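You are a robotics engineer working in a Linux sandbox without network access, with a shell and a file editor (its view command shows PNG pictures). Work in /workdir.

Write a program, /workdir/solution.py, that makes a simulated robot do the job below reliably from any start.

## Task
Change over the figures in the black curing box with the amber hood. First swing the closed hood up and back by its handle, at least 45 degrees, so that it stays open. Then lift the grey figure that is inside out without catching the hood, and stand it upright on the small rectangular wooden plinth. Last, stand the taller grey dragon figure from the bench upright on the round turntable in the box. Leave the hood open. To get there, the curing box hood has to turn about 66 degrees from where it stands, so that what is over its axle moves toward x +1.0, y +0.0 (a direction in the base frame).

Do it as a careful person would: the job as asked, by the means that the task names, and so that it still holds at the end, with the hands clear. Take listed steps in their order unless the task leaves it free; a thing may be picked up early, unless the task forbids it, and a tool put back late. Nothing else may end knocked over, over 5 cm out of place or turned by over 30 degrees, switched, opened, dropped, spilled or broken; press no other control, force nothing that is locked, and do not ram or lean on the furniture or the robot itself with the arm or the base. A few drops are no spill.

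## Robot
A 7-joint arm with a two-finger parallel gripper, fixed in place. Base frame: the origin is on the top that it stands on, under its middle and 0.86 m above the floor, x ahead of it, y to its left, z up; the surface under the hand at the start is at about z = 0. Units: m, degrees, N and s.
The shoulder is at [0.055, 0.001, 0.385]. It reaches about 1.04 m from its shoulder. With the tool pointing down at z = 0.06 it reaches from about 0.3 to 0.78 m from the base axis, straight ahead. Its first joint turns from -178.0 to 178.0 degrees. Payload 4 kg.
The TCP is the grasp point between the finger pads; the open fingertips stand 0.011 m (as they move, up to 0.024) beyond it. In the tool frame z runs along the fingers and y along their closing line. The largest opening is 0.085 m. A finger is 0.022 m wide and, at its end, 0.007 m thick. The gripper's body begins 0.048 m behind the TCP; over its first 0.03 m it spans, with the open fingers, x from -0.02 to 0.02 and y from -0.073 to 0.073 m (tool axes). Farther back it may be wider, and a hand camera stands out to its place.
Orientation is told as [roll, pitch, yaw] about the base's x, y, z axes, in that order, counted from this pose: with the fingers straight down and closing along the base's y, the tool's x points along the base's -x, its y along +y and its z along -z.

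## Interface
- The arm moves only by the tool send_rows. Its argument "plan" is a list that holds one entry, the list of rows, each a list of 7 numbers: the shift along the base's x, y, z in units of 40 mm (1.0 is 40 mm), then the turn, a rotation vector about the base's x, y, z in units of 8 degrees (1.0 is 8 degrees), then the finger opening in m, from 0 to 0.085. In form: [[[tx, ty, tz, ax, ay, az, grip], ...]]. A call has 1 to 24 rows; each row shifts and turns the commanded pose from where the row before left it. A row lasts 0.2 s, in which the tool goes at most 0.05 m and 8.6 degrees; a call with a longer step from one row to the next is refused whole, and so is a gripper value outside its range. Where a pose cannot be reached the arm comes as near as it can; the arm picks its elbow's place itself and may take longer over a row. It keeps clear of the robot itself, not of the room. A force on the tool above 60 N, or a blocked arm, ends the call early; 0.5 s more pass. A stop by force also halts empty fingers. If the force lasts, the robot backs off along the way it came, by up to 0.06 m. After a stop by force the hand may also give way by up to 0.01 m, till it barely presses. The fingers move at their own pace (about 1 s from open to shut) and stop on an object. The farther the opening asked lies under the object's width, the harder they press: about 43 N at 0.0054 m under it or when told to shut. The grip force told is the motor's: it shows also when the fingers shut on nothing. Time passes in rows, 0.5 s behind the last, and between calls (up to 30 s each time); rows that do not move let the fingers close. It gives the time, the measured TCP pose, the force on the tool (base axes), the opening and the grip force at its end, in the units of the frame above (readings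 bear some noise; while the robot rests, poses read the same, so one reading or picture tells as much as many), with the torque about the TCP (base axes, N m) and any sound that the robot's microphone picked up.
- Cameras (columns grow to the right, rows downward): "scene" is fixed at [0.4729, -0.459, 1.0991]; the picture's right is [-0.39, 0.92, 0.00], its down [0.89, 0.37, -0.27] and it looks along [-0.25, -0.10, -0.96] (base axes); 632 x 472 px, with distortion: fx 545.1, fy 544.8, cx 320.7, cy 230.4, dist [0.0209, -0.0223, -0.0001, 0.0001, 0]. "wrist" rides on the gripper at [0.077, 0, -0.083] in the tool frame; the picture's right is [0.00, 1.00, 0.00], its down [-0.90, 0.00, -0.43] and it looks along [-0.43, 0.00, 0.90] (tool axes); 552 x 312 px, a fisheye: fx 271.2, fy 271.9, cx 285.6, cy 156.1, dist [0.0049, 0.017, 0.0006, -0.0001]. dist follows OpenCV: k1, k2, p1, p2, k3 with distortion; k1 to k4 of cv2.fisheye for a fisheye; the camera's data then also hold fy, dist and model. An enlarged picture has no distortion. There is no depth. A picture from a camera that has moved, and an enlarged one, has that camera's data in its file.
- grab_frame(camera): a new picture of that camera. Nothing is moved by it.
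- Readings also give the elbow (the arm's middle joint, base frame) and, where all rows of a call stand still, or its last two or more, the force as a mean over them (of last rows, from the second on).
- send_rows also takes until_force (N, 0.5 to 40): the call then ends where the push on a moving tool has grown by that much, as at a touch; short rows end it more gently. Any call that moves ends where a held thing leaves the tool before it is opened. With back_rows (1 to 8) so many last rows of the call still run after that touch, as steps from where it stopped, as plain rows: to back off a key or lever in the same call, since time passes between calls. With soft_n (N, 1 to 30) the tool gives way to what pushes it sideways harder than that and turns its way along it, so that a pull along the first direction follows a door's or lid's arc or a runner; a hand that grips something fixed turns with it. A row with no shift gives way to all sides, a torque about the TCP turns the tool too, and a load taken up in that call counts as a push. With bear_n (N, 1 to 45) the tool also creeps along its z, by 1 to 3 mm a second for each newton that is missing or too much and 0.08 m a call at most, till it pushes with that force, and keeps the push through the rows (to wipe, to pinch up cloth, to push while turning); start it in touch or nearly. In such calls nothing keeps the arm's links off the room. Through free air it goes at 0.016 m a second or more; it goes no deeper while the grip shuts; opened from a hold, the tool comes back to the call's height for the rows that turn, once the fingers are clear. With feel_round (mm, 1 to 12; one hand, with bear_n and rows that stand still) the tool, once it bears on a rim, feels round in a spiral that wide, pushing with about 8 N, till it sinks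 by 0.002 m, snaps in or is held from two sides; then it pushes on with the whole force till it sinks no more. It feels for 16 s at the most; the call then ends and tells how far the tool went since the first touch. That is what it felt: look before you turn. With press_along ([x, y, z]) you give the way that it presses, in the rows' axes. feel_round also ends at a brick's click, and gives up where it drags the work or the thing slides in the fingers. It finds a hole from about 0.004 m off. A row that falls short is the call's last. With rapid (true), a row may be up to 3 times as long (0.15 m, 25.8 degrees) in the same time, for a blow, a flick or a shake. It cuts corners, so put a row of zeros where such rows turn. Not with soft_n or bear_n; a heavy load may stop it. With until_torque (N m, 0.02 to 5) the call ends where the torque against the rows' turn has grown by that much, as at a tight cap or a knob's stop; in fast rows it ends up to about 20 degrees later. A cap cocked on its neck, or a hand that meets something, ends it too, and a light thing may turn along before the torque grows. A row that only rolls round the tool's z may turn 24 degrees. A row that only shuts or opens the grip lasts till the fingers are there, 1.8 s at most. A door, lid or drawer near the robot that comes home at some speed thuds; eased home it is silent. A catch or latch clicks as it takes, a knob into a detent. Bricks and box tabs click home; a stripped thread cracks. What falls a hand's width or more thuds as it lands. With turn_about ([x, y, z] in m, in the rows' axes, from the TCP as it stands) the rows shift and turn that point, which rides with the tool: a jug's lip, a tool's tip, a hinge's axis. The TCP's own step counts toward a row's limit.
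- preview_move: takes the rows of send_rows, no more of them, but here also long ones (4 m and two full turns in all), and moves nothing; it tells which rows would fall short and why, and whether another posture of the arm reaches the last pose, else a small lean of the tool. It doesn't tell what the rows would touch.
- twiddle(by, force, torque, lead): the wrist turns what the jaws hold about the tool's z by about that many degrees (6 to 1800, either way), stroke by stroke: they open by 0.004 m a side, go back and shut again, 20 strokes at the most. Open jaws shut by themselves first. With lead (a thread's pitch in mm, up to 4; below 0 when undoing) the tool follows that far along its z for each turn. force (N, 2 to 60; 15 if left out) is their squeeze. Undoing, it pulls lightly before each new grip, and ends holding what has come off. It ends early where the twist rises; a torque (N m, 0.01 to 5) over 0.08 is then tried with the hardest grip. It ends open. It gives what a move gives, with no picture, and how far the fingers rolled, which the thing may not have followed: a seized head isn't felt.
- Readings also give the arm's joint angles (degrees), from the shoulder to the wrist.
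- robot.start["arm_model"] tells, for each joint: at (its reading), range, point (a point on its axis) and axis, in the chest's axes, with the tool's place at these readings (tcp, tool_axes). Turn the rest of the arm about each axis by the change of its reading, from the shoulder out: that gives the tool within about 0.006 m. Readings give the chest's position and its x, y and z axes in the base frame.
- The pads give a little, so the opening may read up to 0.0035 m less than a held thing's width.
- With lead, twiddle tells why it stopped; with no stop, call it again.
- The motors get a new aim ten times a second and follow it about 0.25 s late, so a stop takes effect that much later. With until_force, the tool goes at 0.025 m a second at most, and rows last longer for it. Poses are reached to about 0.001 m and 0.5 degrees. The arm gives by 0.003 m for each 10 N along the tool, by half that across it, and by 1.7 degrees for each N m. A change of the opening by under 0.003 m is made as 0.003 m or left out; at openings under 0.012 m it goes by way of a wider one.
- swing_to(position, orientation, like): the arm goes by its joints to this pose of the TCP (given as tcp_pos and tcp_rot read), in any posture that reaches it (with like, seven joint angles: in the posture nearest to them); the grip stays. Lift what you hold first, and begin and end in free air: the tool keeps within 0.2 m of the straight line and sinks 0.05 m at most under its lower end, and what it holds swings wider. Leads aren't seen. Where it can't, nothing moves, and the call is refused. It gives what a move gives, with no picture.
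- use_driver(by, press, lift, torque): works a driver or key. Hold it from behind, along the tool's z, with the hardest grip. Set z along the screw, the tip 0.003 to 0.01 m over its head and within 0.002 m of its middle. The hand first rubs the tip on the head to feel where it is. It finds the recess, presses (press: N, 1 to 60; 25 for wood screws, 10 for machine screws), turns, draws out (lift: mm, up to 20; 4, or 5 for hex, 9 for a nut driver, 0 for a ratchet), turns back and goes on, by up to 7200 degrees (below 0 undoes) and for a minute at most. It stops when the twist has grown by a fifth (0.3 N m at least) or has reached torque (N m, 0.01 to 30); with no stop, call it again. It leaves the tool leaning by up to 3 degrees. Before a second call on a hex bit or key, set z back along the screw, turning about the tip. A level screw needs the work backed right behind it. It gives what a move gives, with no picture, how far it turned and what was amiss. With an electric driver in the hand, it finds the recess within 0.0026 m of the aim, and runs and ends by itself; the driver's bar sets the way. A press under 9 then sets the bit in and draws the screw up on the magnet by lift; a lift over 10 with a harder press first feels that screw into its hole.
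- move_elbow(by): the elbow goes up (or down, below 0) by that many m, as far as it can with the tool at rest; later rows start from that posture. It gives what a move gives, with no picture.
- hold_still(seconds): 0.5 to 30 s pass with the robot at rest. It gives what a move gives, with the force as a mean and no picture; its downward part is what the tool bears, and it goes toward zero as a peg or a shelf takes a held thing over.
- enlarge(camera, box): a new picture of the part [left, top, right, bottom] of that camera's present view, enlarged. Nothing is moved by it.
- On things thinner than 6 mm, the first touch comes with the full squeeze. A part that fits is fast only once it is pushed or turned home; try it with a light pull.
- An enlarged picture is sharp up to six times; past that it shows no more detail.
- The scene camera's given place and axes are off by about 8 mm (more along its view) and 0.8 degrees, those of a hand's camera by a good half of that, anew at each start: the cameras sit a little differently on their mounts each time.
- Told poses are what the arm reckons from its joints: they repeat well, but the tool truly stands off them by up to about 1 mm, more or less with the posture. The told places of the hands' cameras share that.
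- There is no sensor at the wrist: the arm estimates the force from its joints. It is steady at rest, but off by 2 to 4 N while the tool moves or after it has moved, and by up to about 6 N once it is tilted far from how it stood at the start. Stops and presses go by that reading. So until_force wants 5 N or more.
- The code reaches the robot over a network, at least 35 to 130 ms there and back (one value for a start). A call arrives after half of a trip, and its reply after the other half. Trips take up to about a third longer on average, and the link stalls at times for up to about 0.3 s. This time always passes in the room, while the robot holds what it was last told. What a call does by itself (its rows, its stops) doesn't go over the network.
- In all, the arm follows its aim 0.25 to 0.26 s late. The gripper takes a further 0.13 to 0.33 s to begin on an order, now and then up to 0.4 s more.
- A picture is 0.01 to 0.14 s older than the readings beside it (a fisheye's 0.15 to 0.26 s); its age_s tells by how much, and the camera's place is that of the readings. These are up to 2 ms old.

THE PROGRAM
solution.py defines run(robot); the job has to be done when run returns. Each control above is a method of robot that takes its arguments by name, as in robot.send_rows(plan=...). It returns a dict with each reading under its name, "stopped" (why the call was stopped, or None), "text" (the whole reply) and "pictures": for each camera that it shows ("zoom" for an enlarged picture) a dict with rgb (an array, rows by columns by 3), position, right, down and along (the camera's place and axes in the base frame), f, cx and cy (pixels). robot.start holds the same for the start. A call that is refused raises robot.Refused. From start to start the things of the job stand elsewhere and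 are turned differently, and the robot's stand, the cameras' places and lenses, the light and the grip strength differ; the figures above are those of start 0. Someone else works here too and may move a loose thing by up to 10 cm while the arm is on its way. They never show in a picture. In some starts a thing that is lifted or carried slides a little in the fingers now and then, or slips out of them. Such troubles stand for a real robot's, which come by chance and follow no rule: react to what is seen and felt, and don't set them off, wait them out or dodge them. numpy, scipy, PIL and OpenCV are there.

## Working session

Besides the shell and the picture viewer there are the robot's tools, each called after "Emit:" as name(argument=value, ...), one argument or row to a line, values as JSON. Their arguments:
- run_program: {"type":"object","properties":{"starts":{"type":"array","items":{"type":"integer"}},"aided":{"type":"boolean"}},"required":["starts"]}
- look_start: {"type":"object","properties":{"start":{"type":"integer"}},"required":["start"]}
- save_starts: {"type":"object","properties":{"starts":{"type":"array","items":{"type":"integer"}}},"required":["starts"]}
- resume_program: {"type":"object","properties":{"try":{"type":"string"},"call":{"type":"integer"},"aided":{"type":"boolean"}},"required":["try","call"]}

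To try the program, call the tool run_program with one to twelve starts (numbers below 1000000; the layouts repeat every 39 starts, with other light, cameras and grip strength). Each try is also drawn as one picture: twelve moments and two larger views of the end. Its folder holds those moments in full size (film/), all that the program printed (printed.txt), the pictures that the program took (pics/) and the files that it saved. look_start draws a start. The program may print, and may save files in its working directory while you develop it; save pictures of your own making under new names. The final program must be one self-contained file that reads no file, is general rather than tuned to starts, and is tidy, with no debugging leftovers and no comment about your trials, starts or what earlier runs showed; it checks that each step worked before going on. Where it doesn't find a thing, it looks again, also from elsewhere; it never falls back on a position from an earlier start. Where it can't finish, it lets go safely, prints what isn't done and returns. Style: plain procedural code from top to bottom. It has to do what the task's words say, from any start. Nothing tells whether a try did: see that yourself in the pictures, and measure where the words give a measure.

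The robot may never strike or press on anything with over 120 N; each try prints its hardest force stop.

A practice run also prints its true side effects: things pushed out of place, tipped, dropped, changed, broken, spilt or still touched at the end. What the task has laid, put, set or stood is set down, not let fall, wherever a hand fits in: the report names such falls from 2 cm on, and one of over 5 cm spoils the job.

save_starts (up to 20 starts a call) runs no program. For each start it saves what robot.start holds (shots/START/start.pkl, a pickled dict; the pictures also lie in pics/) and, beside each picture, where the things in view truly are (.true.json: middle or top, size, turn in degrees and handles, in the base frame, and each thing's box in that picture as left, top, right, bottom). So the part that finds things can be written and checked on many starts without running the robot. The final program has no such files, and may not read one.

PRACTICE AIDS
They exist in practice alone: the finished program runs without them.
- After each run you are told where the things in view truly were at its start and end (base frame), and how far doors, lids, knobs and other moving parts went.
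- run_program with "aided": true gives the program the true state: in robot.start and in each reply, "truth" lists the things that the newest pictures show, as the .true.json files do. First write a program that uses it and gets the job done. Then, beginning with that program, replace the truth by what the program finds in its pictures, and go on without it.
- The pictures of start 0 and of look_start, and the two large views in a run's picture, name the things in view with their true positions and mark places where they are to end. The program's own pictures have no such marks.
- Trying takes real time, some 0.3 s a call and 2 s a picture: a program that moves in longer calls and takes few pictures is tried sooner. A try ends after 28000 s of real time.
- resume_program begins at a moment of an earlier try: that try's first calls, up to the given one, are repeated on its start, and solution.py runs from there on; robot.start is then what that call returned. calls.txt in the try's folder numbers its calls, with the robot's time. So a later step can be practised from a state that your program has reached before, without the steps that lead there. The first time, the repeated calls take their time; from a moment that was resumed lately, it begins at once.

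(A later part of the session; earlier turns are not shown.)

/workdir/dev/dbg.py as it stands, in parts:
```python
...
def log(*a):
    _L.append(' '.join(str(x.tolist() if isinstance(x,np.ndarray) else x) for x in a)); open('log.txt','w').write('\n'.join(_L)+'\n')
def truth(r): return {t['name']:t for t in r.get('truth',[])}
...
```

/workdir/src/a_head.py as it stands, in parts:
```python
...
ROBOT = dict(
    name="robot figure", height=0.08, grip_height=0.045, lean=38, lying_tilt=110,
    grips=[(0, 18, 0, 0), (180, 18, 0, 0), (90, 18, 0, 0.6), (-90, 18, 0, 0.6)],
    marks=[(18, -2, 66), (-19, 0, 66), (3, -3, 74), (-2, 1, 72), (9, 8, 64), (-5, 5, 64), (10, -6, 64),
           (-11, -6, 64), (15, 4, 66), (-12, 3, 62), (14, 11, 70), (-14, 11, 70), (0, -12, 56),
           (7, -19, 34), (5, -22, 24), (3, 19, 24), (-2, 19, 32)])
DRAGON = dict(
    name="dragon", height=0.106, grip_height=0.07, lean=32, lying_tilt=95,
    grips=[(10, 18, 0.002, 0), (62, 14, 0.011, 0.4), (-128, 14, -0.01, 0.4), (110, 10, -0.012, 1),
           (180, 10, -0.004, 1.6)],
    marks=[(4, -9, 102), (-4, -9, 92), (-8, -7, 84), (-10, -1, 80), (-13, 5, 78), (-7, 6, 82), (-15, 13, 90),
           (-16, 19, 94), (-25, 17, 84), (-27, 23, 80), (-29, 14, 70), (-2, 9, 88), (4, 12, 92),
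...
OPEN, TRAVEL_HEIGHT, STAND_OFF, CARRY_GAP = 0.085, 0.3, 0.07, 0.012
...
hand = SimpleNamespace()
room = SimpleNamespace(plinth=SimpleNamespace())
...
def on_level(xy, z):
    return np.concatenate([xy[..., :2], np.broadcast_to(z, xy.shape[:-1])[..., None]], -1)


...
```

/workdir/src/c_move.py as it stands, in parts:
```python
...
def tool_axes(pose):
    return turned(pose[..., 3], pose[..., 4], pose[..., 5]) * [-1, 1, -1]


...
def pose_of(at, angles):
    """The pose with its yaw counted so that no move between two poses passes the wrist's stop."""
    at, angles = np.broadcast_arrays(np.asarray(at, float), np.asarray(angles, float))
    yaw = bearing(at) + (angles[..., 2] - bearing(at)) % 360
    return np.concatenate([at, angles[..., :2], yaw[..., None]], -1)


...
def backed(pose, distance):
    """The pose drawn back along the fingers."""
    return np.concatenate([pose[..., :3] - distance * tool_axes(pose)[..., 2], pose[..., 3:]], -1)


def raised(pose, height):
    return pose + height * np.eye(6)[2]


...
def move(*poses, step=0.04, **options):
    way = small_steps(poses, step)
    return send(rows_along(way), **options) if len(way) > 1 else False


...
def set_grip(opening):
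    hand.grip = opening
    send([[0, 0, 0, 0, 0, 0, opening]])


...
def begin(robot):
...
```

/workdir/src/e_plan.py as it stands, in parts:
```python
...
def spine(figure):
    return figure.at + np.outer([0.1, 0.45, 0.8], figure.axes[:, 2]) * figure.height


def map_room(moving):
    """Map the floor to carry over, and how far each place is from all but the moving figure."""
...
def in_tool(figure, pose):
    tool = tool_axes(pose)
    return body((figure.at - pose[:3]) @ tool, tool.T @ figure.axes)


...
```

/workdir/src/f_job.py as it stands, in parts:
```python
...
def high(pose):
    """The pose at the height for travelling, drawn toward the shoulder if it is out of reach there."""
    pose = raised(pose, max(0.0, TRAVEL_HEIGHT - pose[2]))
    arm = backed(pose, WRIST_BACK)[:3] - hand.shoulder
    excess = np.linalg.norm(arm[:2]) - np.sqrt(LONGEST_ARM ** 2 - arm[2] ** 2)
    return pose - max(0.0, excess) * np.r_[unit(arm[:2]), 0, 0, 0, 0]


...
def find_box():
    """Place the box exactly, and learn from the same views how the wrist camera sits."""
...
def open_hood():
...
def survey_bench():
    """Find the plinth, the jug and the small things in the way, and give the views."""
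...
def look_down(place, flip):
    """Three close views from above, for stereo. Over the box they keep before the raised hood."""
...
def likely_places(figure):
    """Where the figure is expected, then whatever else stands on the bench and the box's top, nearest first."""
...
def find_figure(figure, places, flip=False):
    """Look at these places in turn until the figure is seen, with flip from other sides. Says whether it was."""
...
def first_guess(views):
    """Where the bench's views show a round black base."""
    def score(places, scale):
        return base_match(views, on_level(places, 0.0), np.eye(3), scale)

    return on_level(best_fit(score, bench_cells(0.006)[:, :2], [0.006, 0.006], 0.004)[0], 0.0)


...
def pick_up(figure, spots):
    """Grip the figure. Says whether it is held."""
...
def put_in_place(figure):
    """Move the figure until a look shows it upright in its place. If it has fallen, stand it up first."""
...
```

```bash
cd /workdir; cat src/b_see.py; cat dev/dbg.py dev/mk.sh dev/g3.py
```

```text
# ---------------------------------------------------------------- pictures

def make_view(picture):
    """A pinhole picture with its camera's pose and the channels that are matched."""
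    light = np.log(picture["rgb"].astype(np.float32) + 12)
    red, green, blue = light.transpose(2, 0, 1)
    down, right = np.gradient(gaussian_filter(light.mean(2), 1.0))
    edges = -(right + 1j * down) ** 2
    return SimpleNamespace(
        rgb=picture["rgb"], at=np.array(picture["position"], float), f=picture["f"],
        axes=np.column_stack([picture["right"], picture["down"], picture["along"]]),
        middle=np.array([picture["cx"], picture["cy"]]), blurred={},
        hidden=np.zeros(red.shape, bool),
        channels={"dark": -light.mean(2), "warm": red - blue, "grain": edges / (np.abs(edges) + 0.04 ** 2),
                  "purple": np.minimum(red, blue) - green + 0.3 * np.minimum(blue - red, 0.5),
                  "cyan": np.minimum(green, blue) - red})


def project(view, points):
    seen = (points - view.at) @ view.axes
    return seen[..., :2] / np.maximum(seen[..., 2:], 1e-3) * view.f + view.middle


def rays(view, pixels):
    flat = (pixels - view.middle) / view.f
    return unit(on_level(flat, 1.0) @ view.axes.T)


def all_pixels(view):
    rows, columns = view.rgb.shape[:2]
    return np.stack(np.meshgrid(np.arange(columns), np.arange(rows)), -1)


def mask_fingers(view, tcp, tool, opening):
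    along = rays(view, all_pixels(view)) @ tool
    eye = (view.at - tcp) @ tool
    tip = 0.027 - 0.014 * (opening / 0.085) ** 2
    for x in np.linspace(-0.012, 0.013, 11):
        reach = (x - eye[0]) / np.minimum(along[..., 0], -1e-6)
        outward = np.abs(eye[1] + reach * along[..., 1]) - opening / 2
        back = tip - eye[2] - reach * along[..., 2]
        view.hidden |= (back > 0) & (outward > -0.004) & (outward < 0.012 + 0.4 * back) | (back > tip + 0.04)


def sample(view, channel, pixels, blur=1.0):
    """A channel's values at these pixels; nan outside the picture and behind the fingers."""
    blur = max(0.7, round(2 * blur) / 2)
    if (channel, blur) not in view.blurred:
        smooth = gaussian_filter(view.channels[channel], blur)
        view.blurred[channel, blur] = np.where(view.hidden, np.nan, smooth)
    return map_coordinates(view.blurred[channel, blur], [pixels[..., 1], pixels[..., 0]],
                           order=1, cval=np.nan)


def pixel_size(view, points):
    return float(np.median(np.linalg.norm(points - view.at, axis=-1))) / view.f


def grain(view, points, scale):
    """The edges at these points, as complex numbers whose phase is twice the edge's angle."""
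    blur = 0.6 * scale / pixel_size(view, points[..., 0, :])
    return np.nan_to_num(sample(view, "grain", project(view, points), blur))


def loop_match(views, loops, scale):
    """How well the pictures' edges run along closed loops of points, up to 1."""
    total = 0.0
    for view in views:
        pixels = project(view, loops)
        along = unit(np.roll(pixels, -1, -2) - np.roll(pixels, 1, -2)) @ [1, -1j]
        total = total + (grain(view, loops, scale) * along ** 2).real.mean(-1)
    return total / len(views)


def edge_steps(view, channel, loops, scale):
    """Along closed loops of points: the channel's step from outside to inside, and weights."""
    pixels = project(view, loops)
    side = np.roll(pixels, -1, -2) - pixels
    middle = pixels + side / 2
    out = unit(side[..., ::-1] * [1, -1])
    out *= np.sign(((middle - middle.mean(-2, keepdims=True)) * out).sum(-1, keepdims=True))
    reach = max(1.2, scale / pixel_size(view, loops[..., 0, :]))
    inside, outside = (sample(view, channel, middle + way * reach * out, reach / 2) for way in (-1, 1))
    length = np.linalg.norm(side, axis=-1)
    return inside - outside, length / length.sum(-1, keepdims=True)


def outline_match(views, channel, outline, height, at, axes, scale, contrast):
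    """How well a prism's outline shows, from -1 to 1, for each pose of the middle of its foot."""
    foot = placed(outline, at, axes)
    axis = axes[..., None, :, 2]
    normal = placed(np.cross(np.roll(outline, -1, 0) - np.roll(outline, 1, 0), UP), 0 * at, axes)
    total, seen = 0.0, 0.0
    for view in views:
        to_eye = view.at - foot
        far = (normal * to_eye).sum(-1) * ((to_eye - axis * height / 2) * axis).sum(-1) < 0
        step, weight = edge_steps(view, channel, foot + far[..., None] * height * axis, scale)
        total = total + np.nansum(weight * np.tanh(step / contrast), -1)
        seen = seen + (weight * np.isfinite(step)).sum(-1)
    return total / np.maximum(seen, 0.5 + 0.25 * len(views))


def rate_all(score, poses, scale):
    return np.concatenate([score(part, scale) for part in np.array_split(poses, len(poses) // 3000 + 1)])


def best_fit(score, poses, steps, scale, keep=6):
    """Rate these poses coarsely, then refine the best few. Gives the best pose and its score."""
    steps = np.array(steps, float)
    rated = rate_all(score, poses, scale)
    leads = []
    for _ in range(keep):
        leads.append(poses[np.argmax(rated)])
        rated[(np.abs(poses - leads[-1]) <= 2.5 * steps).all(1)] = -np.inf
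    leads = np.array(leads)
    moves = grid(*[(0, -1, 1)] * len(steps))
    for shrink in (0.6, 0.5, 0.4, 0.3, 0.25, 0.2, 0.15, 0.1, 0.07):
        trials = leads[:, None] + moves * steps * shrink
        rated = score(trials.reshape(-1, len(steps)), max(0.0012, scale * shrink)).reshape(keep, -1)
        leads = trials[np.arange(keep), rated.argmax(1)]
    return leads[rated.max(1).argmax()], rated.max()


def shifted(view, error):
    axes = view.axes @ Rotation.from_rotvec(error[3:]).as_matrix()
    return SimpleNamespace(**{**vars(view), "at": view.at + view.axes @ error[:3], "axes": axes})


def mounting_error(views):
    """The wrist camera's shift and turn on its mount that make these views agree."""
    sift = cv2.SIFT_create(contrastThreshold=0.015, enable_precise_upscale=True)
    found = [sift.detectAndCompute(cv2.cvtColor(view.rgb, cv2.COLOR_RGB2GRAY), np.uint8(~view.hidden))
             for view in views]
    pairs = []
    for (a, (spots_a, marks_a)), (b, (spots_b, marks_b)) in itertools.combinations(zip(views, found), 2):
        if min(len(spots_a), len(spots_b)) > 1:
            same = [first for first, second in cv2.BFMatcher().knnMatch(marks_a, marks_b, k=2)
                    if first.distance < 0.75 * second.distance]
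            pairs.append((a, np.reshape([spots_a[m.queryIdx].pt for m in same], (-1, 2)),
                          b, np.reshape([spots_b[m.trainIdx].pt for m in same], (-1, 2))))

    def misses(error):
        result = [np.zeros(0)]
        for a, pixels_a, b, pixels_b in pairs:
            a, b = shifted(a, error), shifted(b, error)
            rays_a, rays_b = rays(a, pixels_a), rays(b, pixels_b)
            plane_a, plane_b = np.cross(b.at - a.at, rays_a), np.cross(b.at - a.at, rays_b)
            result.append(a.f * (plane_a * rays_b).sum(1) / np.sqrt((plane_a ** 2 + plane_b ** 2).sum(1)))
        return np.concatenate(result)

    error, usual = np.zeros(6), np.array([0.004] * 3 + [0.008] * 3)
    for gate, softness in ((12, 3), (3, 1), (1.5, 0.5)):
        good = np.abs(misses(error)) < gate
        error = least_squares(lambda e: np.r_[misses(e)[good], e / usual], error,
                              loss="soft_l1", f_scale=softness, x_scale=usual).x
    return error


# ---- dev only
import pickle, time as _time
_L=[]
def log(*a):
    _L.append(' '.join(str(x.tolist() if isinstance(x,np.ndarray) else x) for x in a)); open('log.txt','w').write('\n'.join(_L)+'\n')
def truth(r): return {t['name']:t for t in r.get('truth',[])}
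def _wrap(robot):
    class W:
        start=robot.start; Refused=robot.Refused; n=0; name=None; last=None; t=0; calls=0; q=[0]*7
        def __getattr__(s,k): s.calls+=1; return getattr(robot,k)
        def send_rows(s,**k):
            s.calls+=1; r=robot.send_rows(**k); s.t=r['t']; s.q=r['joint angles']; s.elbow=r['elbow']
            if r['stopped'] and 'as was asked' not in r['stopped']: log('  !stop',s.calls,r['stopped'][:90],r['tcp_pos'],r['force'])
            if 'out of reach' in r['text']: log('  !short',s.calls,[l for l in r['text'].split('\n') if 'out of reach' in l][0][48:],r['tcp_pos'],r['tcp_rot'])
            if r['elbow'][0]>0.36: log('  !elbow',s.calls,r['elbow'],r['joint angles'])
            return r
        def move_elbow(s,**k):
            s.calls+=1; r=robot.move_elbow(**k); log('  lift',s.calls,hand.elbow.round(2),np.round(r['elbow'],2),'j3',s.q[2],r['joint angles'][2],'j7',r['joint angles'][6],(1000*(r['tcp_pos']-hand.pose[:3])).round()); return r
        def preview_move(s,**k):
            s.calls+=1; r=robot.preview_move(**k)
            if 'every row is in reach' not in r['text']: log('  !preview',r['text'][:200].replace('\n',' '))
            return r
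        def enlarge(s,**k):
            s.calls+=1; r=robot.enlarge(**k); s.last=r
            if k['camera']=='wrist': r['p']=hand.pose[:3].copy(); r['R']=tool_axes(hand.pose); r['width']=hand.width; r['err']=hand.lens.error
            s.n+=1; pickle.dump(r,open(f'{s.name or "z%03d"%s.n}.pkl','wb')); s.name=None
            T=truth(r); log(f'    z{s.n:03d} call {s.calls} t {s.t}',*[f"{n[4]} {T[n]['centre']} yaw {T[n]['yaw']} tilt {T[n]['tilt']} foot {T[n]['foot_top_z'][0]}" for n in ('raw robot casting','raw dragon casting') if n in T and hand.grip==0],*([f"tt {T['curing box turntable top']['yaw']}"] if 'curing box turntable top' in T else []))
            return r
    return W()
_run=run
def run(robot):
    np.set_printoptions(suppress=True); _run(_wrap(robot)); log('end',hand.robot.t)
#!/bin/sh
cd /workdir; cat src/[a-z]_*.py dev/dbg.py "$@" > solution.py; python3 -m pyflakes solution.py 2>/dev/null; python3 -c "import ast;ast.parse(open('solution.py').read())"; wc -l solution.py

# ---- resume shim: hood open, figures anywhere
def _run(robot):
    r=robot.grab_frame(camera='wrist'); st=dict(robot.send_rows(plan=[[[0,0,0,0,0,0,0.085]]])); st['pictures']=r['pictures']; type(robot).start=st
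    begin(robot); T=truth(robot.grab_frame(camera='scene')); T.update(truth(r)); set_box(np.array([0.465,T['curing box hood']['pivot'][1],0]))
    hand.lens.error=mounting_error(look_from(BENCH_LOOKS+BOX_LOOKS)); hood_is_open(); survey_bench(); T.update(truth(robot.grab_frame(camera='scene')))
    rf = SimpleNamespace(**ROBOT, at=np.r_[T['raw robot casting']['centre'][:2],0]+[0.02,0.02,0], axes=np.eye(3), goal=room.plinth, tried=[])
    dragon = SimpleNamespace(**DRAGON, at=np.r_[T['raw dragon casting']['centre'][:2],0]-[0.02,0.02,0], axes=np.eye(3), goal=room.box, tried=[])
    room.figures=[rf,dragon]
    try:
        find_figure(dragon,likely_places(dragon)); put_in_place(rf); survey_bench(); put_in_place(dragon)
    except RuntimeError as e: log('ERR',e)
```

```bash
cd /workdir
cat > dev/g4.py <<'E'

# ---- topple-on-box experiment
def true_of(name):
    return truth(hand.robot.grab_frame(camera='wrist')).get(name) or truth(hand.robot.grab_frame(camera='scene')).get(name)
def topple(figure,name,heading,spot):
    find_figure(figure,likely_places(figure)); map_room(figure)
    for _ in range(3):
        if pick_up(figure,room.box.at[None]): break
        find_figure(figure,likely_places(figure))
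    held=in_tool(figure,hand.pose); g=hand.pose.copy()
    if heading is None: heading=g[5]
    e=pose_of(room.box.at+[*spot,0],[0,g[4]+48,heading]); m=e.copy(); m[4]=g[4]
    e[:3]-=tool_axes(e)@held.at; e[2]+=0.048+0.02+0.022; m[:2]=e[:2]; m[2]=g[2]+0.03
    m0=m.copy(); m0[5]=g[5]; m0[0]=min(m0[0],room.box.at[0]-0.05)
    move(raised(g,0.03),m0,m,e,step=0.02); set_grip(OPEN); hand.load=None; figure.tried.clear(); figure.at=on_level(hand.pose[:3],0.048); figure.axes=np.eye(3)
    move(backed(hand.pose,0.07)); move(high(hand.pose))
    n=hand.robot.n; look_down(spine(figure)[1],False); t=true_of(name); log('LIE',name,n+1,spine(figure)[1].round(3),t)
    if t:
        c=np.array(t['centre']); n=hand.robot.n; look_down(c,True); log('LIE',name,n+1,c.round(3),t)
def _run(robot):
    begin(robot); find_box(); open_hood(); views=survey_bench()
    rf = SimpleNamespace(**ROBOT, at=room.box.at, axes=np.eye(3), goal=room.plinth, tried=[])
    dragon = SimpleNamespace(**DRAGON, at=first_guess(views), axes=np.eye(3), goal=room.box, tried=[])
    room.figures=[rf,dragon]; find_figure(dragon,likely_places(dragon)); k=int(1000*dragon.at[0]+1000*room.plinth.at[1])
    rng=np.random.default_rng(abs(k)); 
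    def draw(): 
        h=rng.choice([0,30,-30,70,-50,100]); return float(h),(rng.uniform(-0.1,-0.035),rng.uniform(-0.02,0.01)-0.03*np.sin(np.radians(h)))
    global likely_places
    lp=likely_places; likely_places=lambda f:lp(f)[:3]
    try:
        if k%2: topple(rf,'raw robot casting',*draw())
        put_in_place(rf); log('ROBOT DONE'); survey_bench(); put_in_place(dragon)
        topple(dragon,'raw dragon casting',*draw()); put_in_place(dragon); log('DRAGON DONE')
    except RuntimeError as e: log('ERR',e)
E
dev/mk.sh dev/g4.py; df -h /workdir | tail -1
```

```text
1289 solution.py
/dev/vda        252G  7.6G   74G  10% /
```

Emit:
run_program(
  starts=[1,5,9,13,16,22,34,36],
  aided=true,
)

```text
start 1: the program crashed; ended at 0 s after 0 calls; force stops 0; side effects: none; picture: runs/033_start1/film.png
truly, at the start (base frame, m): curing box hood middle [0.464, -0.64, 0.125], turned to -0.0 degrees (shut 0.0, open 85.0); statue plinth middle [0.061, -0.551, 0.013], turned -75.0 degrees; raw dragon casting middle [0.185, -0.478, 0.053], turned -42.0 degrees; resin casting manual middle [0.533, -0.014, 0.455], turned -90.0 degrees; turntable manual middle [0.54, 0.004, 0.455], turned -90.0 degrees; bright paint pot middle [0.652, -0.32, 0.583], turned -115.0 degrees; drum tuning manual middle [0.537, 0.022, 0.455], turned -90.0 degrees; bright paint pot middle [0.652, -0.363, 0.583], turned -78.0 degrees; bright paint pot middle [0.652, -0.406, 0.583], turned -91.0 degrees; patch wiring manual middle [0.542, 0.04, 0.455], turned -90.0 degrees; ultrasonic bath time knob middle [0.39, -0.31, 0.109], turned to 0.0 degrees (shut 0.0, open 60.0); room acoustics manual middle [0.532, 0.058, 0.455], turned -90.0 degrees; bright paint pot middle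 [0.652, -0.449, 0.583], turned -104.0 degrees; ultrasonic bath start button middle [0.392, -0.365, 0.103], slid to -0.0 (shut 0.0, open 0.002); mic placement manual middle [0.532, 0.076, 0.455], turned -90.0 degrees; bright paint pot middle [0.652, -0.492, 0.583], turned -67.0 degrees
truly, at the end (base frame, m): curing box hood middle [0.464, -0.64, 0.125], turned to -0.0 degrees (shut 0.0, open 85.0); statue plinth middle [0.061, -0.551, 0.013], turned -75.0 degrees; raw dragon casting middle [0.185, -0.478, 0.053], turned -42.0 degrees; resin casting manual middle [0.533, -0.014, 0.455], turned -90.0 degrees; turntable manual middle [0.54, 0.004, 0.455], turned -90.0 degrees; bright paint pot middle [0.652, -0.32, 0.583], turned -115.0 degrees; drum tuning manual middle [0.537, 0.022, 0.455], turned -90.0 degrees; bright paint pot middle [0.652, -0.363, 0.583], turned -78.0 degrees; bright paint pot middle [0.652, -0.406, 0.583], turned -91.0 degrees; patch wiring manual middle [0.542, 0.04, 0.455], turned -90.0 degrees; ultrasonic bath time knob middle [0.39, -0.31, 0.109], turned to 0.0 degrees (shut 0.0, open 60.0); room acoustics manual middle [0.532, 0.058, 0.455], turned -90.0 degrees; bright paint pot middle [0.652, -0.449, 0.583], turned -104.0 degrees; ultrasonic bath start button middle [0.392, -0.365, 0.103], slid to -0.0 (shut 0.0, open 0.002); mic placement manual middle [0.532, 0.076, 0.455], turned -90.0 degrees; bright paint pot middle [0.652, -0.492, 0.583], turned -67.0 degrees
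truly, parts that move: curing box hood turns from 0 (shut) to 85 (open) degrees: -0 at the start, -0 to -0 on the way, -0 at the end; ultrasonic bath time knob turns from 0 (shut) to 60 (open) degrees: 0 at the start, 0 to 0 on the way, 0 at the end; ultrasonic bath start button slides from 0 (shut) to 2 (open) mm: -0 at the start, -0 to -0 on the way, -0 at the end
Traceback (most recent call last):
  File "solution.py", line 1283
    global likely_places
    ^^^^^^^^^^^^^^^^^^^^
SyntaxError: name 'likely_places' is used prior to global declaration

start 5: the program crashed; ended at 0 s after 0 calls; force stops 0; side effects: none; picture: runs/033_start5/film.png
truly, at the start (base frame, m): curing box hood middle [0.464, -0.64, 0.125], turned to -0.0 degrees (shut 0.0, open 85.0); statue plinth middle [0.11, -0.724, 0.013], turned -178.0 degrees; raw dragon casting middle [0.153, -0.822, 0.053], turned 5.0 degrees; water jug middle [0.145, -0.33, 0.073], turned -90.0 degrees
truly, at the end (base frame, m): curing box hood middle [0.464, -0.64, 0.125], turned to -0.0 degrees (shut 0.0, open 85.0); statue plinth middle [0.11, -0.724, 0.013], turned -178.0 degrees; raw dragon casting middle [0.153, -0.822, 0.053], turned 5.0 degrees; water jug middle [0.145, -0.33, 0.073], turned -90.0 degrees
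truly, parts that move: curing box hood turns from 0 (shut) to 85 (open) degrees: -0 at the start, -0 to -0 on the way, -0 at the end
Traceback (most recent call last):
  File "solution.py", line 1283
    global likely_places
    ^^^^^^^^^^^^^^^^^^^^
SyntaxError: name 'likely_places' is used prior to global declaration

start 9: the program crashed; ended at 0 s after 0 calls; force stops 0; side effects: none; picture: runs/033_start9/film.png
truly, at the start (base frame, m): curing box hood middle [0.464, -0.69, 0.125], turned to -0.0 degrees (shut 0.0, open 85.0); statue plinth middle [-0.001, -0.521, 0.013], turned 175.0 degrees; raw dragon casting middle [0.251, -0.591, 0.053], turned 154.0 degrees; water jug middle [0.145, -0.38, 0.073], turned -90.0 degrees; ultrasonic bath time knob middle [0.39, -0.36, 0.109], turned to 0.0 degrees (shut 0.0, open 60.0); ultrasonic bath start button middle [0.392, -0.415, 0.103], slid to -0.0 (shut 0.0, open 0.002); pickup winder wire spool middle [0.175, -0.126, 0.076], turned to 0.0 degrees (shut 0.0, open 360.0)
truly, at the end (base frame, m): curing box hood middle [0.464, -0.69, 0.125], turned to -0.0 degrees (shut 0.0, open 85.0); statue plinth middle [-0.001, -0.521, 0.013], turned 175.0 degrees; raw dragon casting middle [0.251, -0.591, 0.053], turned 154.0 degrees; water jug middle [0.145, -0.38, 0.073], turned -90.0 degrees; ultrasonic bath time knob middle [0.39, -0.36, 0.109], turned to 0.0 degrees (shut 0.0, open 60.0); ultrasonic bath start button middle [0.392, -0.415, 0.103], slid to -0.0 (shut 0.0, open 0.002); pickup winder wire spool middle [0.175, -0.126, 0.076], turned to 0.0 degrees (shut 0.0, open 360.0)
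truly, parts that move: curing box hood turns from 0 (shut) to 85 (open) degrees: -0 at the start, -0 to -0 on the way, -0 at the end; ultrasonic bath time knob turns from 0 (shut) to 60 (open) degrees: 0 at the start, 0 to 0 on the way, 0 at the end; ultrasonic bath start button slides from 0 (shut) to 2 (open) mm: -0 at the start, -0 to -0 on the way, -0 at the end; pickup winder wire spool turns from 0 (shut) to 360 (open) degrees: 0 at the start, 0 to 0 on the way, 0 at the end
Traceback (most recent call last):
  File "solution.py", line 1283
    global likely_places
    ^^^^^^^^^^^^^^^^^^^^
SyntaxError: name 'likely_places' is used prior to global declaration

start 13: the program crashed; ended at 0 s after 0 calls; force stops 0; side effects: none; picture: runs/033_start13/film.png
truly, at the start (base frame, m): curing box hood middle [0.464, -0.64, 0.125], turned to -0.0 degrees (shut 0.0, open 85.0); statue plinth middle [0.1, -0.795, 0.013], turned -122.0 degrees; raw dragon casting middle [0.039, -0.508, 0.053], turned -153.0 degrees; water jug middle [0.145, -0.33, 0.073], turned -90.0 degrees
truly, at the end (base frame, m): curing box hood middle [0.464, -0.64, 0.125], turned to -0.0 degrees (shut 0.0, open 85.0); statue plinth middle [0.1, -0.795, 0.013], turned -122.0 degrees; raw dragon casting middle [0.039, -0.508, 0.053], turned -153.0 degrees; water jug middle [0.145, -0.33, 0.073], turned -90.0 degrees
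truly, parts that move: curing box hood turns from 0 (shut) to 85 (open) degrees: -0 at the start, -0 to -0 on the way, -0 at the end
Traceback (most recent call last):
  File "solution.py", line 1283
    global likely_places
    ^^^^^^^^^^^^^^^^^^^^
SyntaxError: name 'likely_places' is used prior to global declaration

start 16: the program crashed; ended at 0 s after 0 calls; force stops 0; side effects: none; picture: runs/033_start16/film.png
truly, at the start (base frame, m): curing box hood middle [0.464, -0.69, 0.125], turned to -0.0 degrees (shut 0.0, open 85.0); statue plinth middle [0.008, -0.71, 0.013], turned 99.0 degrees; raw dragon casting middle [0.084, -0.529, 0.053], turned 159.0 degrees; water jug middle [0.145, -0.38, 0.073], turned -90.0 degrees
truly, at the end (base frame, m): curing box hood middle [0.464, -0.69, 0.125], turned to -0.0 degrees (shut 0.0, open 85.0); statue plinth middle [0.008, -0.71, 0.013], turned 99.0 degrees; raw dragon casting middle [0.084, -0.529, 0.053], turned 159.0 degrees; water jug middle [0.145, -0.38, 0.073], turned -90.0 degrees
truly, parts that move: curing box hood turns from 0 (shut) to 85 (open) degrees: -0 at the start, -0 to -0 on the way, -0 at the end
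Traceback (most recent call last):
  File "solution.py", line 1283
    global likely_places
    ^^^^^^^^^^^^^^^^^^^^
SyntaxError: name 'likely_places' is used prior to global declaration

start 22: the program crashed; ended at 0 s after 0 calls; force stops 0; side effects: none; picture: runs/033_start22/film.png
truly, at the start (base frame, m): curing box hood middle [0.464, -0.69, 0.125], turned to -0.0 degrees (shut 0.0, open 85.0); statue plinth middle [0.183, -0.692, 0.013], turned 126.0 degrees; raw dragon casting middle [0.129, -0.564, 0.053], turned 1.0 degrees; ultrasonic bath time knob middle [0.39, -0.36, 0.109], turned to 0.0 degrees (shut 0.0, open 60.0); ultrasonic bath start button middle [0.392, -0.415, 0.103], slid to -0.0 (shut 0.0, open 0.002); water jug middle [0.145, -0.38, 0.073], turned -90.0 degrees; resin casting manual middle [0.533, -0.064, 0.455], turned -90.0 degrees; cleaning tank middle [0.52, -0.42, 0.118], turned 0.0 degrees; turntable manual middle [0.54, -0.046, 0.455], turned -90.0 degrees; drum tuning manual middle [0.537, -0.028, 0.455], turned -90.0 degrees; pickup winder zero button middle [0.325, -0.128, 0.063], slid to -0.0 (shut 0.0, open 0.002); pickup winder wire spool middle [0.175, -0.126, 0.076], turned to 0.0 degrees (shut 0.0, open 360.0); pickup winder crank middle [0.225, -0.079, 0.094], turned to 0.0 degrees (shut 0.0, open 360.0); patch wiring manual middle [0.542, -0.01, 0.455], turned -90.0 degrees
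truly, at the end (base frame, m): curing box hood middle [0.464, -0.69, 0.125], turned to -0.0 degrees (shut 0.0, open 85.0); statue plinth middle [0.183, -0.692, 0.013], turned 126.0 degrees; raw dragon casting middle [0.129, -0.564, 0.053], turned 1.0 degrees; ultrasonic bath time knob middle [0.39, -0.36, 0.109], turned to 0.0 degrees (shut 0.0, open 60.0); ultrasonic bath start button middle [0.392, -0.415, 0.103], slid to -0.0 (shut 0.0, open 0.002); water jug middle [0.145, -0.38, 0.073], turned -90.0 degrees; resin casting manual middle [0.533, -0.064, 0.455], turned -90.0 degrees; cleaning tank middle [0.52, -0.42, 0.118], turned 0.0 degrees; turntable manual middle [0.54, -0.046, 0.455], turned -90.0 degrees; drum tuning manual middle [0.537, -0.028, 0.455], turned -90.0 degrees; pickup winder zero button middle [0.325, -0.128, 0.063], slid to -0.0 (shut 0.0, open 0.002); pickup winder wire spool middle [0.175, -0.126, 0.076], turned to 0.0 degrees (shut 0.0, open 360.0); pickup winder crank middle [0.225, -0.079, 0.094], turned to 0.0 degrees (shut 0.0, open 360.0); patch wiring manual middle [0.542, -0.01, 0.455], turned -90.0 degrees
truly, parts that move: curing box hood turns from 0 (shut) to 85 (open) degrees: -0 at the start, -0 to -0 on the way, -0 at the end; ultrasonic bath time knob turns from 0 (shut) to 60 (open) degrees: 0 at the start, 0 to 0 on the way, 0 at the end; ultrasonic bath start button slides from 0 (shut) to 2 (open) mm: -0 at the start, -0 to -0 on the way, -0 at the end; pickup winder zero button slides from 0 (shut) to 2 (open) mm: -0 at the start, -0 to -0 on the way, -0 at the end; pickup winder wire spool turns from 0 (shut) to 360 (open) degrees: 0 at the start, 0 to 0 on the way, 0 at the end; pickup winder crank turns from 0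 (shut) to 360 (open) degrees: 0 at the start, 0 to 0 on the way, 0 at the end
Traceback (most recent call last):
  File "solution.py", line 1283
    global likely_places
    ^^^^^^^^^^^^^^^^^^^^
SyntaxError: name 'likely_places' is used prior to global declaration

start 34: the program crashed; ended at 0 s after 0 calls; force stops 0; side effects: none; picture: runs/033_start34/film.png
truly, at the start (base frame, m): curing box hood middle [0.464, -0.64, 0.125], turned to -0.0 degrees (shut 0.0, open 85.0); statue plinth middle [0.049, -0.572, 0.013], turned -174.0 degrees; raw dragon casting middle [0.13, -0.687, 0.053], turned -76.0 degrees; water jug middle [0.145, -0.33, 0.073], turned -90.0 degrees
truly, at the end (base frame, m): curing box hood middle [0.464, -0.64, 0.125], turned to -0.0 degrees (shut 0.0, open 85.0); statue plinth middle [0.049, -0.572, 0.013], turned -174.0 degrees; raw dragon casting middle [0.13, -0.687, 0.053], turned -76.0 degrees; water jug middle [0.145, -0.33, 0.073], turned -90.0 degrees
truly, parts that move: curing box hood turns from 0 (shut) to 85 (open) degrees: -0 at the start, -0 to -0 on the way, -0 at the end
Traceback (most recent call last):
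  File "solution.py", line 1283
    global likely_places
    ^^^^^^^^^^^^^^^^^^^^
SyntaxError: name 'likely_places' is used prior to global declaration

start 36: the program crashed; ended at 0 s after 0 calls; force stops 0; side effects: none; picture: runs/033_start36/film.png
truly, at the start (base frame, m): curing box hood middle [0.464, -0.64, 0.125], turned to -0.0 degrees (shut 0.0, open 85.0); statue plinth middle [0.167, -0.864, 0.013], turned -103.0 degrees; raw dragon casting middle [0.044, -0.757, 0.053], turned 10.0 degrees; water jug middle [0.145, -0.33, 0.073], turned -90.0 degrees; ultrasonic bath start button middle [0.392, -0.365, 0.103], slid to -0.0 (shut 0.0, open 0.002); ultrasonic bath time knob middle [0.39, -0.31, 0.109], turned to 0.0 degrees (shut 0.0, open 60.0); curing box start button middle [0.32, -0.57, 0.043], slid to -0.0 (shut 0.0, open 0.002)
truly, at the end (base frame, m): curing box hood middle [0.464, -0.64, 0.125], turned to -0.0 degrees (shut 0.0, open 85.0); statue plinth middle [0.167, -0.864, 0.013], turned -103.0 degrees; raw dragon casting middle [0.044, -0.757, 0.053], turned 10.0 degrees; water jug middle [0.145, -0.33, 0.073], turned -90.0 degrees; ultrasonic bath start button middle [0.392, -0.365, 0.103], slid to -0.0 (shut 0.0, open 0.002); ultrasonic bath time knob middle [0.39, -0.31, 0.109], turned to 0.0 degrees (shut 0.0, open 60.0); curing box start button middle [0.32, -0.57, 0.043], slid to -0.0 (shut 0.0, open 0.002)
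truly, parts that move: curing box hood turns from 0 (shut) to 85 (open) degrees: -0 at the start, -0 to -0 on the way, -0 at the end; ultrasonic bath start button slides from 0 (shut) to 2 (open) mm: -0 at the start, -0 to -0 on the way, -0 at the end; ultrasonic bath time knob turns from 0 (shut) to 60 (open) degrees: 0 at the start, 0 to 0 on the way, 0 at the end; curing box start button slides from 0 (shut) to 2 (open) mm: -0 at the start, -0 to -0 on the way, -0 at the end
Traceback (most recent call last):
  File "solution.py", line 1283
    global likely_places
    ^^^^^^^^^^^^^^^^^^^^
SyntaxError: name 'likely_places' is used prior to global declaration
```

```bash
cd /workdir; python3 - <<'E'
s=open('dev/g4.py').read()
s=s.replace("    global likely_places\n    lp=likely_places; likely_places=lambda f:lp(f)[:3]\n","")
s=s.replace("def _run(robot):","_lp=likely_places\nlikely_places=lambda f:_lp(f)[:3]\ndef _run(robot):")
open('dev/g4.py','w').write(s)
s=open('dev/mk.sh').read().replace("import ast;ast.parse(open('solution.py').read())","import runpy;runpy.run_path('solution.py')")
open('dev/mk.sh','w').write(s)
E
dev/mk.sh dev/g4.py; rm -rf runs/033_*
```

```text
1289 solution.py
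```

Emit:
run_program(
  starts=[5,9,13,16,34,36],
  aided=true,
)

```text
start 5: the program ran to its end; ended at 197 s after 163 calls; force stops 0; side effects: none; picture: runs/034_start5/film.png
truly, at the start (base frame, m): curing box hood middle [0.464, -0.64, 0.125], turned to -0.0 degrees (shut 0.0, open 85.0); statue plinth middle [0.11, -0.724, 0.013], turned -178.0 degrees; raw dragon casting middle [0.153, -0.822, 0.053], turned 5.0 degrees; water jug middle [0.145, -0.33, 0.073], turned -90.0 degrees
truly, at the end (base frame, m): curing box hood middle [0.603, -0.64, 0.158], turned to 70.9 degrees (shut 0.0, open 85.0); raw robot casting middle [0.421, -0.502, 0.039], turned -144.0 degrees; statue plinth middle [0.11, -0.724, 0.013], turned -178.0 degrees; raw dragon casting middle [0.153, -0.822, 0.053], turned 5.0 degrees; curing box turntable top top [0.465, -0.64, 0.048], turned -65.0 degrees; curing box turntable middle [0.465, -0.64, 0.045], turned to -24.6 degrees (shut 0.0, open 360.0); paint mixer shake button middle [0.415, -0.83, 0.063], slid to -0.0 (shut 0.0, open 0.002); paint mixer spinning cup middle [0.485, -0.86, 0.069], turned to 0.0 degrees (shut 0.0, open 360.0); curing box start button middle [0.32, -0.57, 0.043], slid to -0.0 (shut 0.0, open 0.002); bright paint pot middle [0.285, -0.831, 0.023], turned 0.0 degrees; ultrasonic bath start button middle [0.392, -0.365, 0.103], slid to -0.0 (shut 0.0, open 0.002); cleaning tank middle [0.52, -0.37, 0.118], turned 0.0 degrees; bright paint pot middle [0.285, -0.881, 0.023], turned 0.0 degrees; badge press lever middle [0.348, -1.05, 0.331], turned to -0.0 degrees (shut 0.0, open 35.0); badge press ram middle [0.37, -1.05, 0.183], slid to -0.0 (shut 0.0, open 0.087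); bright paint pot middle [0.285, -0.931, 0.023], turned 0.0 degrees
truly, parts that move: curing box hood turns from 0 (shut) to 85 (open) degrees: -0 at the start, -0 to 73.6 on the way, 70.9 at the end; ultrasonic bath start button slides from 0 (shut) to 2 (open) mm: -0 at the start, -0 to -0 on the way, -0 at the end; ultrasonic bath time knob turns from 0 (shut) to 60 (open) degrees: 0 at the start, 0 to 0 on the way, 0 at the end; curing box start button slides from 0 (shut) to 2 (open) mm: -0 at the start, -0 to -0 on the way, -0 at the end; paint mixer shake button slides from 0 (shut) to 2 (open) mm: -0 at the start, -0 to -0 on the way, -0 at the end; badge press lever turns from 0 (shut) to 35 (open) degrees: -0 at the start, -0 to -0 on the way, -0 at the end; paint mixer spinning cup turns from 0 (shut) to 360 (open) degrees: 0 at the start, 0 to 0 on the way, 0 at the end; badge press ram slides from 0 (shut) to 87 (open) mm: -0 at the start, -0 to -0 on the way, -0 at the end

start 9: the program ran to its end; ended at 480 s after 358 calls; force stops 0; side effects: none; picture: runs/034_start9/film.png
truly, at the start (base frame, m): curing box hood middle [0.464, -0.69, 0.125], turned to -0.0 degrees (shut 0.0, open 85.0); statue plinth middle [-0.001, -0.521, 0.013], turned 175.0 degrees; raw dragon casting middle [0.251, -0.591, 0.053], turned 154.0 degrees; water jug middle [0.145, -0.38, 0.073], turned -90.0 degrees; ultrasonic bath time knob middle [0.39, -0.36, 0.109], turned to 0.0 degrees (shut 0.0, open 60.0); ultrasonic bath start button middle [0.392, -0.415, 0.103], slid to -0.0 (shut 0.0, open 0.002); pickup winder wire spool middle [0.175, -0.126, 0.076], turned to 0.0 degrees (shut 0.0, open 360.0)
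truly, at the end (base frame, m): curing box hood middle [0.607, -0.69, 0.157], turned to 72.9 degrees (shut 0.0, open 85.0); raw robot casting middle [-0.012, -0.524, 0.061], turned -8.0 degrees; statue plinth middle [-0.001, -0.521, 0.013], turned 175.0 degrees; raw dragon casting middle [0.4, -0.647, 0.098], turned 129.0 degrees; curing box turntable top top [0.465, -0.69, 0.048], turned -55.0 degrees; curing box turntable middle [0.465, -0.69, 0.045], turned to -34.7 degrees (shut 0.0, open 360.0); curing box start button middle [0.32, -0.62, 0.043], slid to -0.0 (shut 0.0, open 0.002); paint mixer shake button middle [0.415, -0.88, 0.063], slid to -0.0 (shut 0.0, open 0.002); paint mixer spinning cup middle [0.485, -0.91, 0.069], turned to 0.0 degrees (shut 0.0, open 360.0); cleaning tank middle [0.52, -0.42, 0.118], turned 0.0 degrees; bright paint pot middle [0.652, -0.585, 0.583], turned -80.0 degrees; ultrasonic bath start button middle [0.392, -0.415, 0.103], slid to -0.0 (shut 0.0, open 0.002); bright paint pot middle [0.652, -0.542, 0.583], turned -67.0 degrees; bright paint pot middle [0.652, -0.499, 0.583], turned -104.0 degrees; bright paint pot middle [0.244, -0.82, 0.023], turned 0.0 degrees; ultrasonic bath time knob middle [0.39, -0.36, 0.109], turned to 0.0 degrees (shut 0.0, open 60.0)
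truly, parts that move: curing box hood turns from 0 (shut) to 85 (open) degrees: -0 at the start, -0 to 75 on the way, 72.9 at the end; ultrasonic bath time knob turns from 0 (shut) to 60 (open) degrees: 0 at the start, 0 to 0 on the way, 0 at the end; ultrasonic bath start button slides from 0 (shut) to 2 (open) mm: -0 at the start, -0 to -0 on the way, -0 at the end; pickup winder wire spool turns from 0 (shut) to 360 (open) degrees: 0 at the start, 0 to 0 on the way, 0 at the end; curing box start button slides from 0 (shut) to 2 (open) mm: -0 at the start, -0 to -0 on the way, -0 at the end; paint mixer shake button slides from 0 (shut) to 2 (open) mm: -0 at the start, -0 to -0 on the way, -0 at the end; badge press lever turns from 0 (shut) to 35 (open) degrees: -0 at the start, -0 to -0 on the way, -0 at the end; paint mixer spinning cup turns from 0 (shut) to 360 (open) degrees: 0 at the start, 0 to 0 on the way, 0 at the end

start 13: the program ran to its end; ended at 367 s after 284 calls; force stops 0; side effects: none; picture: runs/034_start13/film.png
truly, at the start (base frame, m): curing box hood middle [0.464, -0.64, 0.125], turned to -0.0 degrees (shut 0.0, open 85.0); statue plinth middle [0.1, -0.795, 0.013], turned -122.0 degrees; raw dragon casting middle [0.039, -0.508, 0.053], turned -153.0 degrees; water jug middle [0.145, -0.33, 0.073], turned -90.0 degrees
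truly, at the end (base frame, m): curing box hood middle [0.604, -0.64, 0.158], turned to 71.7 degrees (shut 0.0, open 85.0); raw robot casting middle [0.1, -0.79, 0.061], turned -28.0 degrees; statue plinth middle [0.1, -0.795, 0.013], turned -122.0 degrees; raw dragon casting middle [0.39, -0.615, 0.098], turned -118.0 degrees; curing box turntable top top [0.465, -0.64, 0.048], turned -98.0 degrees; curing box turntable middle [0.465, -0.64, 0.045], turned to 7.6 degrees (shut 0.0, open 360.0); ultrasonic bath start button middle [0.392, -0.365, 0.103], slid to -0.0 (shut 0.0, open 0.002); curing box start button middle [0.32, -0.57, 0.043], slid to -0.0 (shut 0.0, open 0.002); cleaning tank middle [0.52, -0.37, 0.118], turned 0.0 degrees; ultrasonic bath time knob middle [0.39, -0.31, 0.109], turned to 0.0 degrees (shut 0.0, open 60.0); bright paint pot middle [0.652, -0.578, 0.583], turned -93.0 degrees; bright paint pot middle [0.652, -0.535, 0.583], turned -80.0 degrees; bright paint pot middle [0.652, -0.621, 0.583], turned -106.0 degrees; bright paint pot middle [0.652, -0.492, 0.583], turned -67.0 degrees; paint mixer shake button middle [0.415, -0.83, 0.063], slid to -0.0 (shut 0.0, open 0.002); bright paint pot middle [0.652, -0.449, 0.583], turned -104.0 degrees
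truly, parts that move: curing box hood turns from 0 (shut) to 85 (open) degrees: -0 at the start, -0 to 73.8 on the way, 71.7 at the end; ultrasonic bath start button slides from 0 (shut) to 2 (open) mm: -0 at the start, -0 to -0 on the way, -0 at the end; ultrasonic bath time knob turns from 0 (shut) to 60 (open) degrees: 0 at the start, 0 to 0 on the way, 0 at the end; curing box start button slides from 0 (shut) to 2 (open) mm: -0 at the start, -0 to -0 on the way, -0 at the end; paint mixer shake button slides from 0 (shut) to 2 (open) mm: -0 at the start, -0 to -0 on the way, -0 at the end; badge press lever turns from 0 (shut) to 35 (open) degrees: -0 at the start, -0 to -0 on the way, -0 at the end; paint mixer spinning cup turns from 0 (shut) to 360 (open) degrees: 0 at the start, 0 to 0 on the way, 0 at the end; badge press ram slides from 0 (shut) to 87 (open) mm: -0 at the start, -0 to -0 on the way, -0 at the end

start 16: the program ran to its end; ended at 391 s after 301 calls; force stops 0; side effects: none; picture: runs/034_start16/film.png
truly, at the start (base frame, m): curing box hood middle [0.464, -0.69, 0.125], turned to -0.0 degrees (shut 0.0, open 85.0); statue plinth middle [0.008, -0.71, 0.013], turned 99.0 degrees; raw dragon casting middle [0.084, -0.529, 0.053], turned 159.0 degrees; water jug middle [0.145, -0.38, 0.073], turned -90.0 degrees
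truly, at the end (base frame, m): curing box hood middle [0.602, -0.69, 0.158], turned to 70.7 degrees (shut 0.0, open 85.0); raw robot casting middle [0.008, -0.71, 0.061], turned -26.0 degrees; statue plinth middle [0.008, -0.71, 0.013], turned 99.0 degrees; raw dragon casting middle [0.47, -0.686, 0.101], turned 92.0 degrees; curing box turntable top top [0.465, -0.69, 0.048], turned -30.0 degrees; curing box turntable middle [0.465, -0.69, 0.045], turned to -59.7 degrees (shut 0.0, open 360.0); paint mixer shake button middle [0.415, -0.88, 0.063], slid to -0.0 (shut 0.0, open 0.002); paint mixer spinning cup middle [0.485, -0.91, 0.069], turned to 0.0 degrees (shut 0.0, open 360.0); curing box start button middle [0.32, -0.62, 0.043], slid to -0.0 (shut 0.0, open 0.002); cleaning tank middle [0.52, -0.42, 0.118], turned 0.0 degrees; bright paint pot middle [0.285, -0.887, 0.023], turned 0.0 degrees; ultrasonic bath start button middle [0.392, -0.415, 0.103], slid to -0.0 (shut 0.0, open 0.002); badge press lever middle [0.348, -1.1, 0.331], turned to -0.0 degrees (shut 0.0, open 35.0); bright paint pot middle [0.285, -0.937, 0.023], turned 0.0 degrees; badge press ram middle [0.37, -1.1, 0.183], slid to -0.0 (shut 0.0, open 0.087); ultrasonic bath time knob middle [0.39, -0.36, 0.109], turned to 0.0 degrees (shut 0.0, open 60.0)
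truly, parts that move: curing box hood turns from 0 (shut) to 85 (open) degrees: -0 at the start, -0 to 72.5 on the way, 70.7 at the end; ultrasonic bath start button slides from 0 (shut) to 2 (open) mm: -0 at the start, -0 to -0 on the way, -0 at the end; ultrasonic bath time knob turns from 0 (shut) to 60 (open) degrees: 0 at the start, 0 to 0 on the way, 0 at the end; curing box start button slides from 0 (shut) to 2 (open) mm: -0 at the start, -0 to -0 on the way, -0 at the end; paint mixer shake button slides from 0 (shut) to 2 (open) mm: -0 at the start, -0 to -0 on the way, -0 at the end; badge press lever turns from 0 (shut) to 35 (open) degrees: -0 at the start, -0 to -0 on the way, -0 at the end; paint mixer spinning cup turns from 0 (shut) to 360 (open) degrees: 0 at the start, 0 to 0 on the way, 0 at the end; badge press ram slides from 0 (shut) to 87 (open) mm: -0 at the start, -0 to -0 on the way, -0 at the end

start 34: the program ran to its end; ended at 352 s after 278 calls; force stops 0; side effects: none; picture: runs/034_start34/film.png
truly, at the start (base frame, m): curing box hood middle [0.464, -0.64, 0.125], turned to -0.0 degrees (shut 0.0, open 85.0); statue plinth middle [0.049, -0.572, 0.013], turned -174.0 degrees; raw dragon casting middle [0.13, -0.687, 0.053], turned -76.0 degrees; water jug middle [0.145, -0.33, 0.073], turned -90.0 degrees
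truly, at the end (base frame, m): curing box hood middle [0.604, -0.64, 0.158], turned to 71.5 degrees (shut 0.0, open 85.0); raw robot casting middle [0.049, -0.571, 0.061], turned -179.0 degrees; statue plinth middle [0.049, -0.572, 0.013], turned -174.0 degrees; raw dragon casting middle [0.471, -0.637, 0.101], turned 90.0 degrees; curing box turntable top top [0.465, -0.64, 0.048], turned -93.0 degrees; curing box turntable middle [0.465, -0.64, 0.045], turned to 3.3 degrees (shut 0.0, open 360.0); paint mixer shake button middle [0.415, -0.83, 0.063], slid to -0.0 (shut 0.0, open 0.002); curing box start button middle [0.32, -0.57, 0.043], slid to -0.0 (shut 0.0, open 0.002); paint mixer spinning cup middle [0.485, -0.86, 0.069], turned to 0.0 degrees (shut 0.0, open 360.0); bright paint pot middle [0.652, -0.578, 0.583], turned -93.0 degrees; bright paint pot middle [0.652, -0.535, 0.583], turned -80.0 degrees; cleaning tank middle [0.52, -0.37, 0.118], turned 0.0 degrees; ultrasonic bath start button middle [0.392, -0.365, 0.103], slid to -0.0 (shut 0.0, open 0.002); bright paint pot middle [0.652, -0.492, 0.583], turned -67.0 degrees; bright paint pot middle [0.652, -0.449, 0.583], turned -104.0 degrees; bright paint pot middle [0.245, -0.77, 0.023], turned 0.0 degrees
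truly, parts that move: curing box hood turns from 0 (shut) to 85 (open) degrees: -0 at the start, -0 to 73.2 on the way, 71.5 at the end; ultrasonic bath start button slides from 0 (shut) to 2 (open) mm: -0 at the start, -0 to -0 on the way, -0 at the end; ultrasonic bath time knob turns from 0 (shut) to 60 (open) degrees: 0 at the start, 0 to 0 on the way, 0 at the end; curing box start button slides from 0 (shut) to 2 (open) mm: -0 at the start, -0 to -0 on the way, -0 at the end; paint mixer shake button slides from 0 (shut) to 2 (open) mm: -0 at the start, -0 to -0 on the way, -0 at the end; badge press lever turns from 0 (shut) to 35 (open) degrees: -0 at the start, -0 to -0 on the way, -0 at the end; paint mixer spinning cup turns from 0 (shut) to 360 (open) degrees: 0 at the start, 0 to 0 on the way, 0 at the end; badge press ram slides from 0 (shut) to 87 (open) mm: -0 at the start, -0 to -0 on the way, -0 at the end

start 36: the program ran to its end; ended at 391 s after 296 calls; force stops 0; side effects: casting tipped; casting was dropped, not set down; picture: runs/034_start36/film.png
truly, at the start (base frame, m): curing box hood middle [0.464, -0.64, 0.125], turned to -0.0 degrees (shut 0.0, open 85.0); statue plinth middle [0.167, -0.864, 0.013], turned -103.0 degrees; raw dragon casting middle [0.044, -0.757, 0.053], turned 10.0 degrees; water jug middle [0.145, -0.33, 0.073], turned -90.0 degrees; ultrasonic bath start button middle [0.392, -0.365, 0.103], slid to -0.0 (shut 0.0, open 0.002); ultrasonic bath time knob middle [0.39, -0.31, 0.109], turned to 0.0 degrees (shut 0.0, open 60.0); curing box start button middle [0.32, -0.57, 0.043], slid to -0.0 (shut 0.0, open 0.002)
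truly, at the end (base frame, m): curing box hood middle [0.607, -0.64, 0.157], turned to 72.8 degrees (shut 0.0, open 85.0); raw robot casting middle [0.169, -0.866, 0.061], turned -7.0 degrees; statue plinth middle [0.167, -0.864, 0.013], turned -103.0 degrees; raw dragon casting middle [0.264, -0.632, 0.039], turned 6.0 degrees; curing box turntable top top [0.465, -0.64, 0.048], turned -149.0 degrees; curing box turntable middle [0.465, -0.64, 0.045], turned to 58.9 degrees (shut 0.0, open 360.0); paint mixer shake button middle [0.415, -0.83, 0.063], slid to -0.0 (shut 0.0, open 0.002); paint mixer spinning cup middle [0.485, -0.86, 0.069], turned to 0.0 degrees (shut 0.0, open 360.0); curing box start button middle [0.32, -0.57, 0.043], slid to -0.0 (shut 0.0, open 0.002); bright paint pot middle [0.285, -0.86, 0.023], turned 0.0 degrees; bright paint pot middle [0.652, -0.535, 0.583], turned -80.0 degrees; ultrasonic bath start button middle [0.392, -0.365, 0.103], slid to -0.0 (shut 0.0, open 0.002); cleaning tank middle [0.52, -0.37, 0.118], turned 0.0 degrees; badge press lever middle [0.348, -1.05, 0.331], turned to -0.0 degrees (shut 0.0, open 35.0); badge press ram middle [0.37, -1.05, 0.183], slid to -0.0 (shut 0.0, open 0.087); bright paint pot middle [0.285, -0.91, 0.023], turned 0.0 degrees
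truly, parts that move: curing box hood turns from 0 (shut) to 85 (open) degrees: -0 at the start, -0 to 74.5 on the way, 72.8 at the end; ultrasonic bath start button slides from 0 (shut) to 2 (open) mm: -0 at the start, -0 to -0 on the way, -0 at the end; ultrasonic bath time knob turns from 0 (shut) to 60 (open) degrees: 0 at the start, 0 to 0 on the way, 0 at the end; curing box start button slides from 0 (shut) to 2 (open) mm: -0 at the start, -0 to -0 on the way, -0 at the end; paint mixer shake button slides from 0 (shut) to 2 (open) mm: -0 at the start, -0 to -0 on the way, -0 at the end; badge press lever turns from 0 (shut) to 35 (open) degrees: -0 at the start, -0 to -0 on the way, -0 at the end; paint mixer spinning cup turns from 0 (shut) to 360 (open) degrees: 0 at the start, 0 to 0 on the way, 0 at the end; badge press ram slides from 0 (shut) to 87 (open) mm: -0 at the start, -0 to -0 on the way, -0 at the end
```

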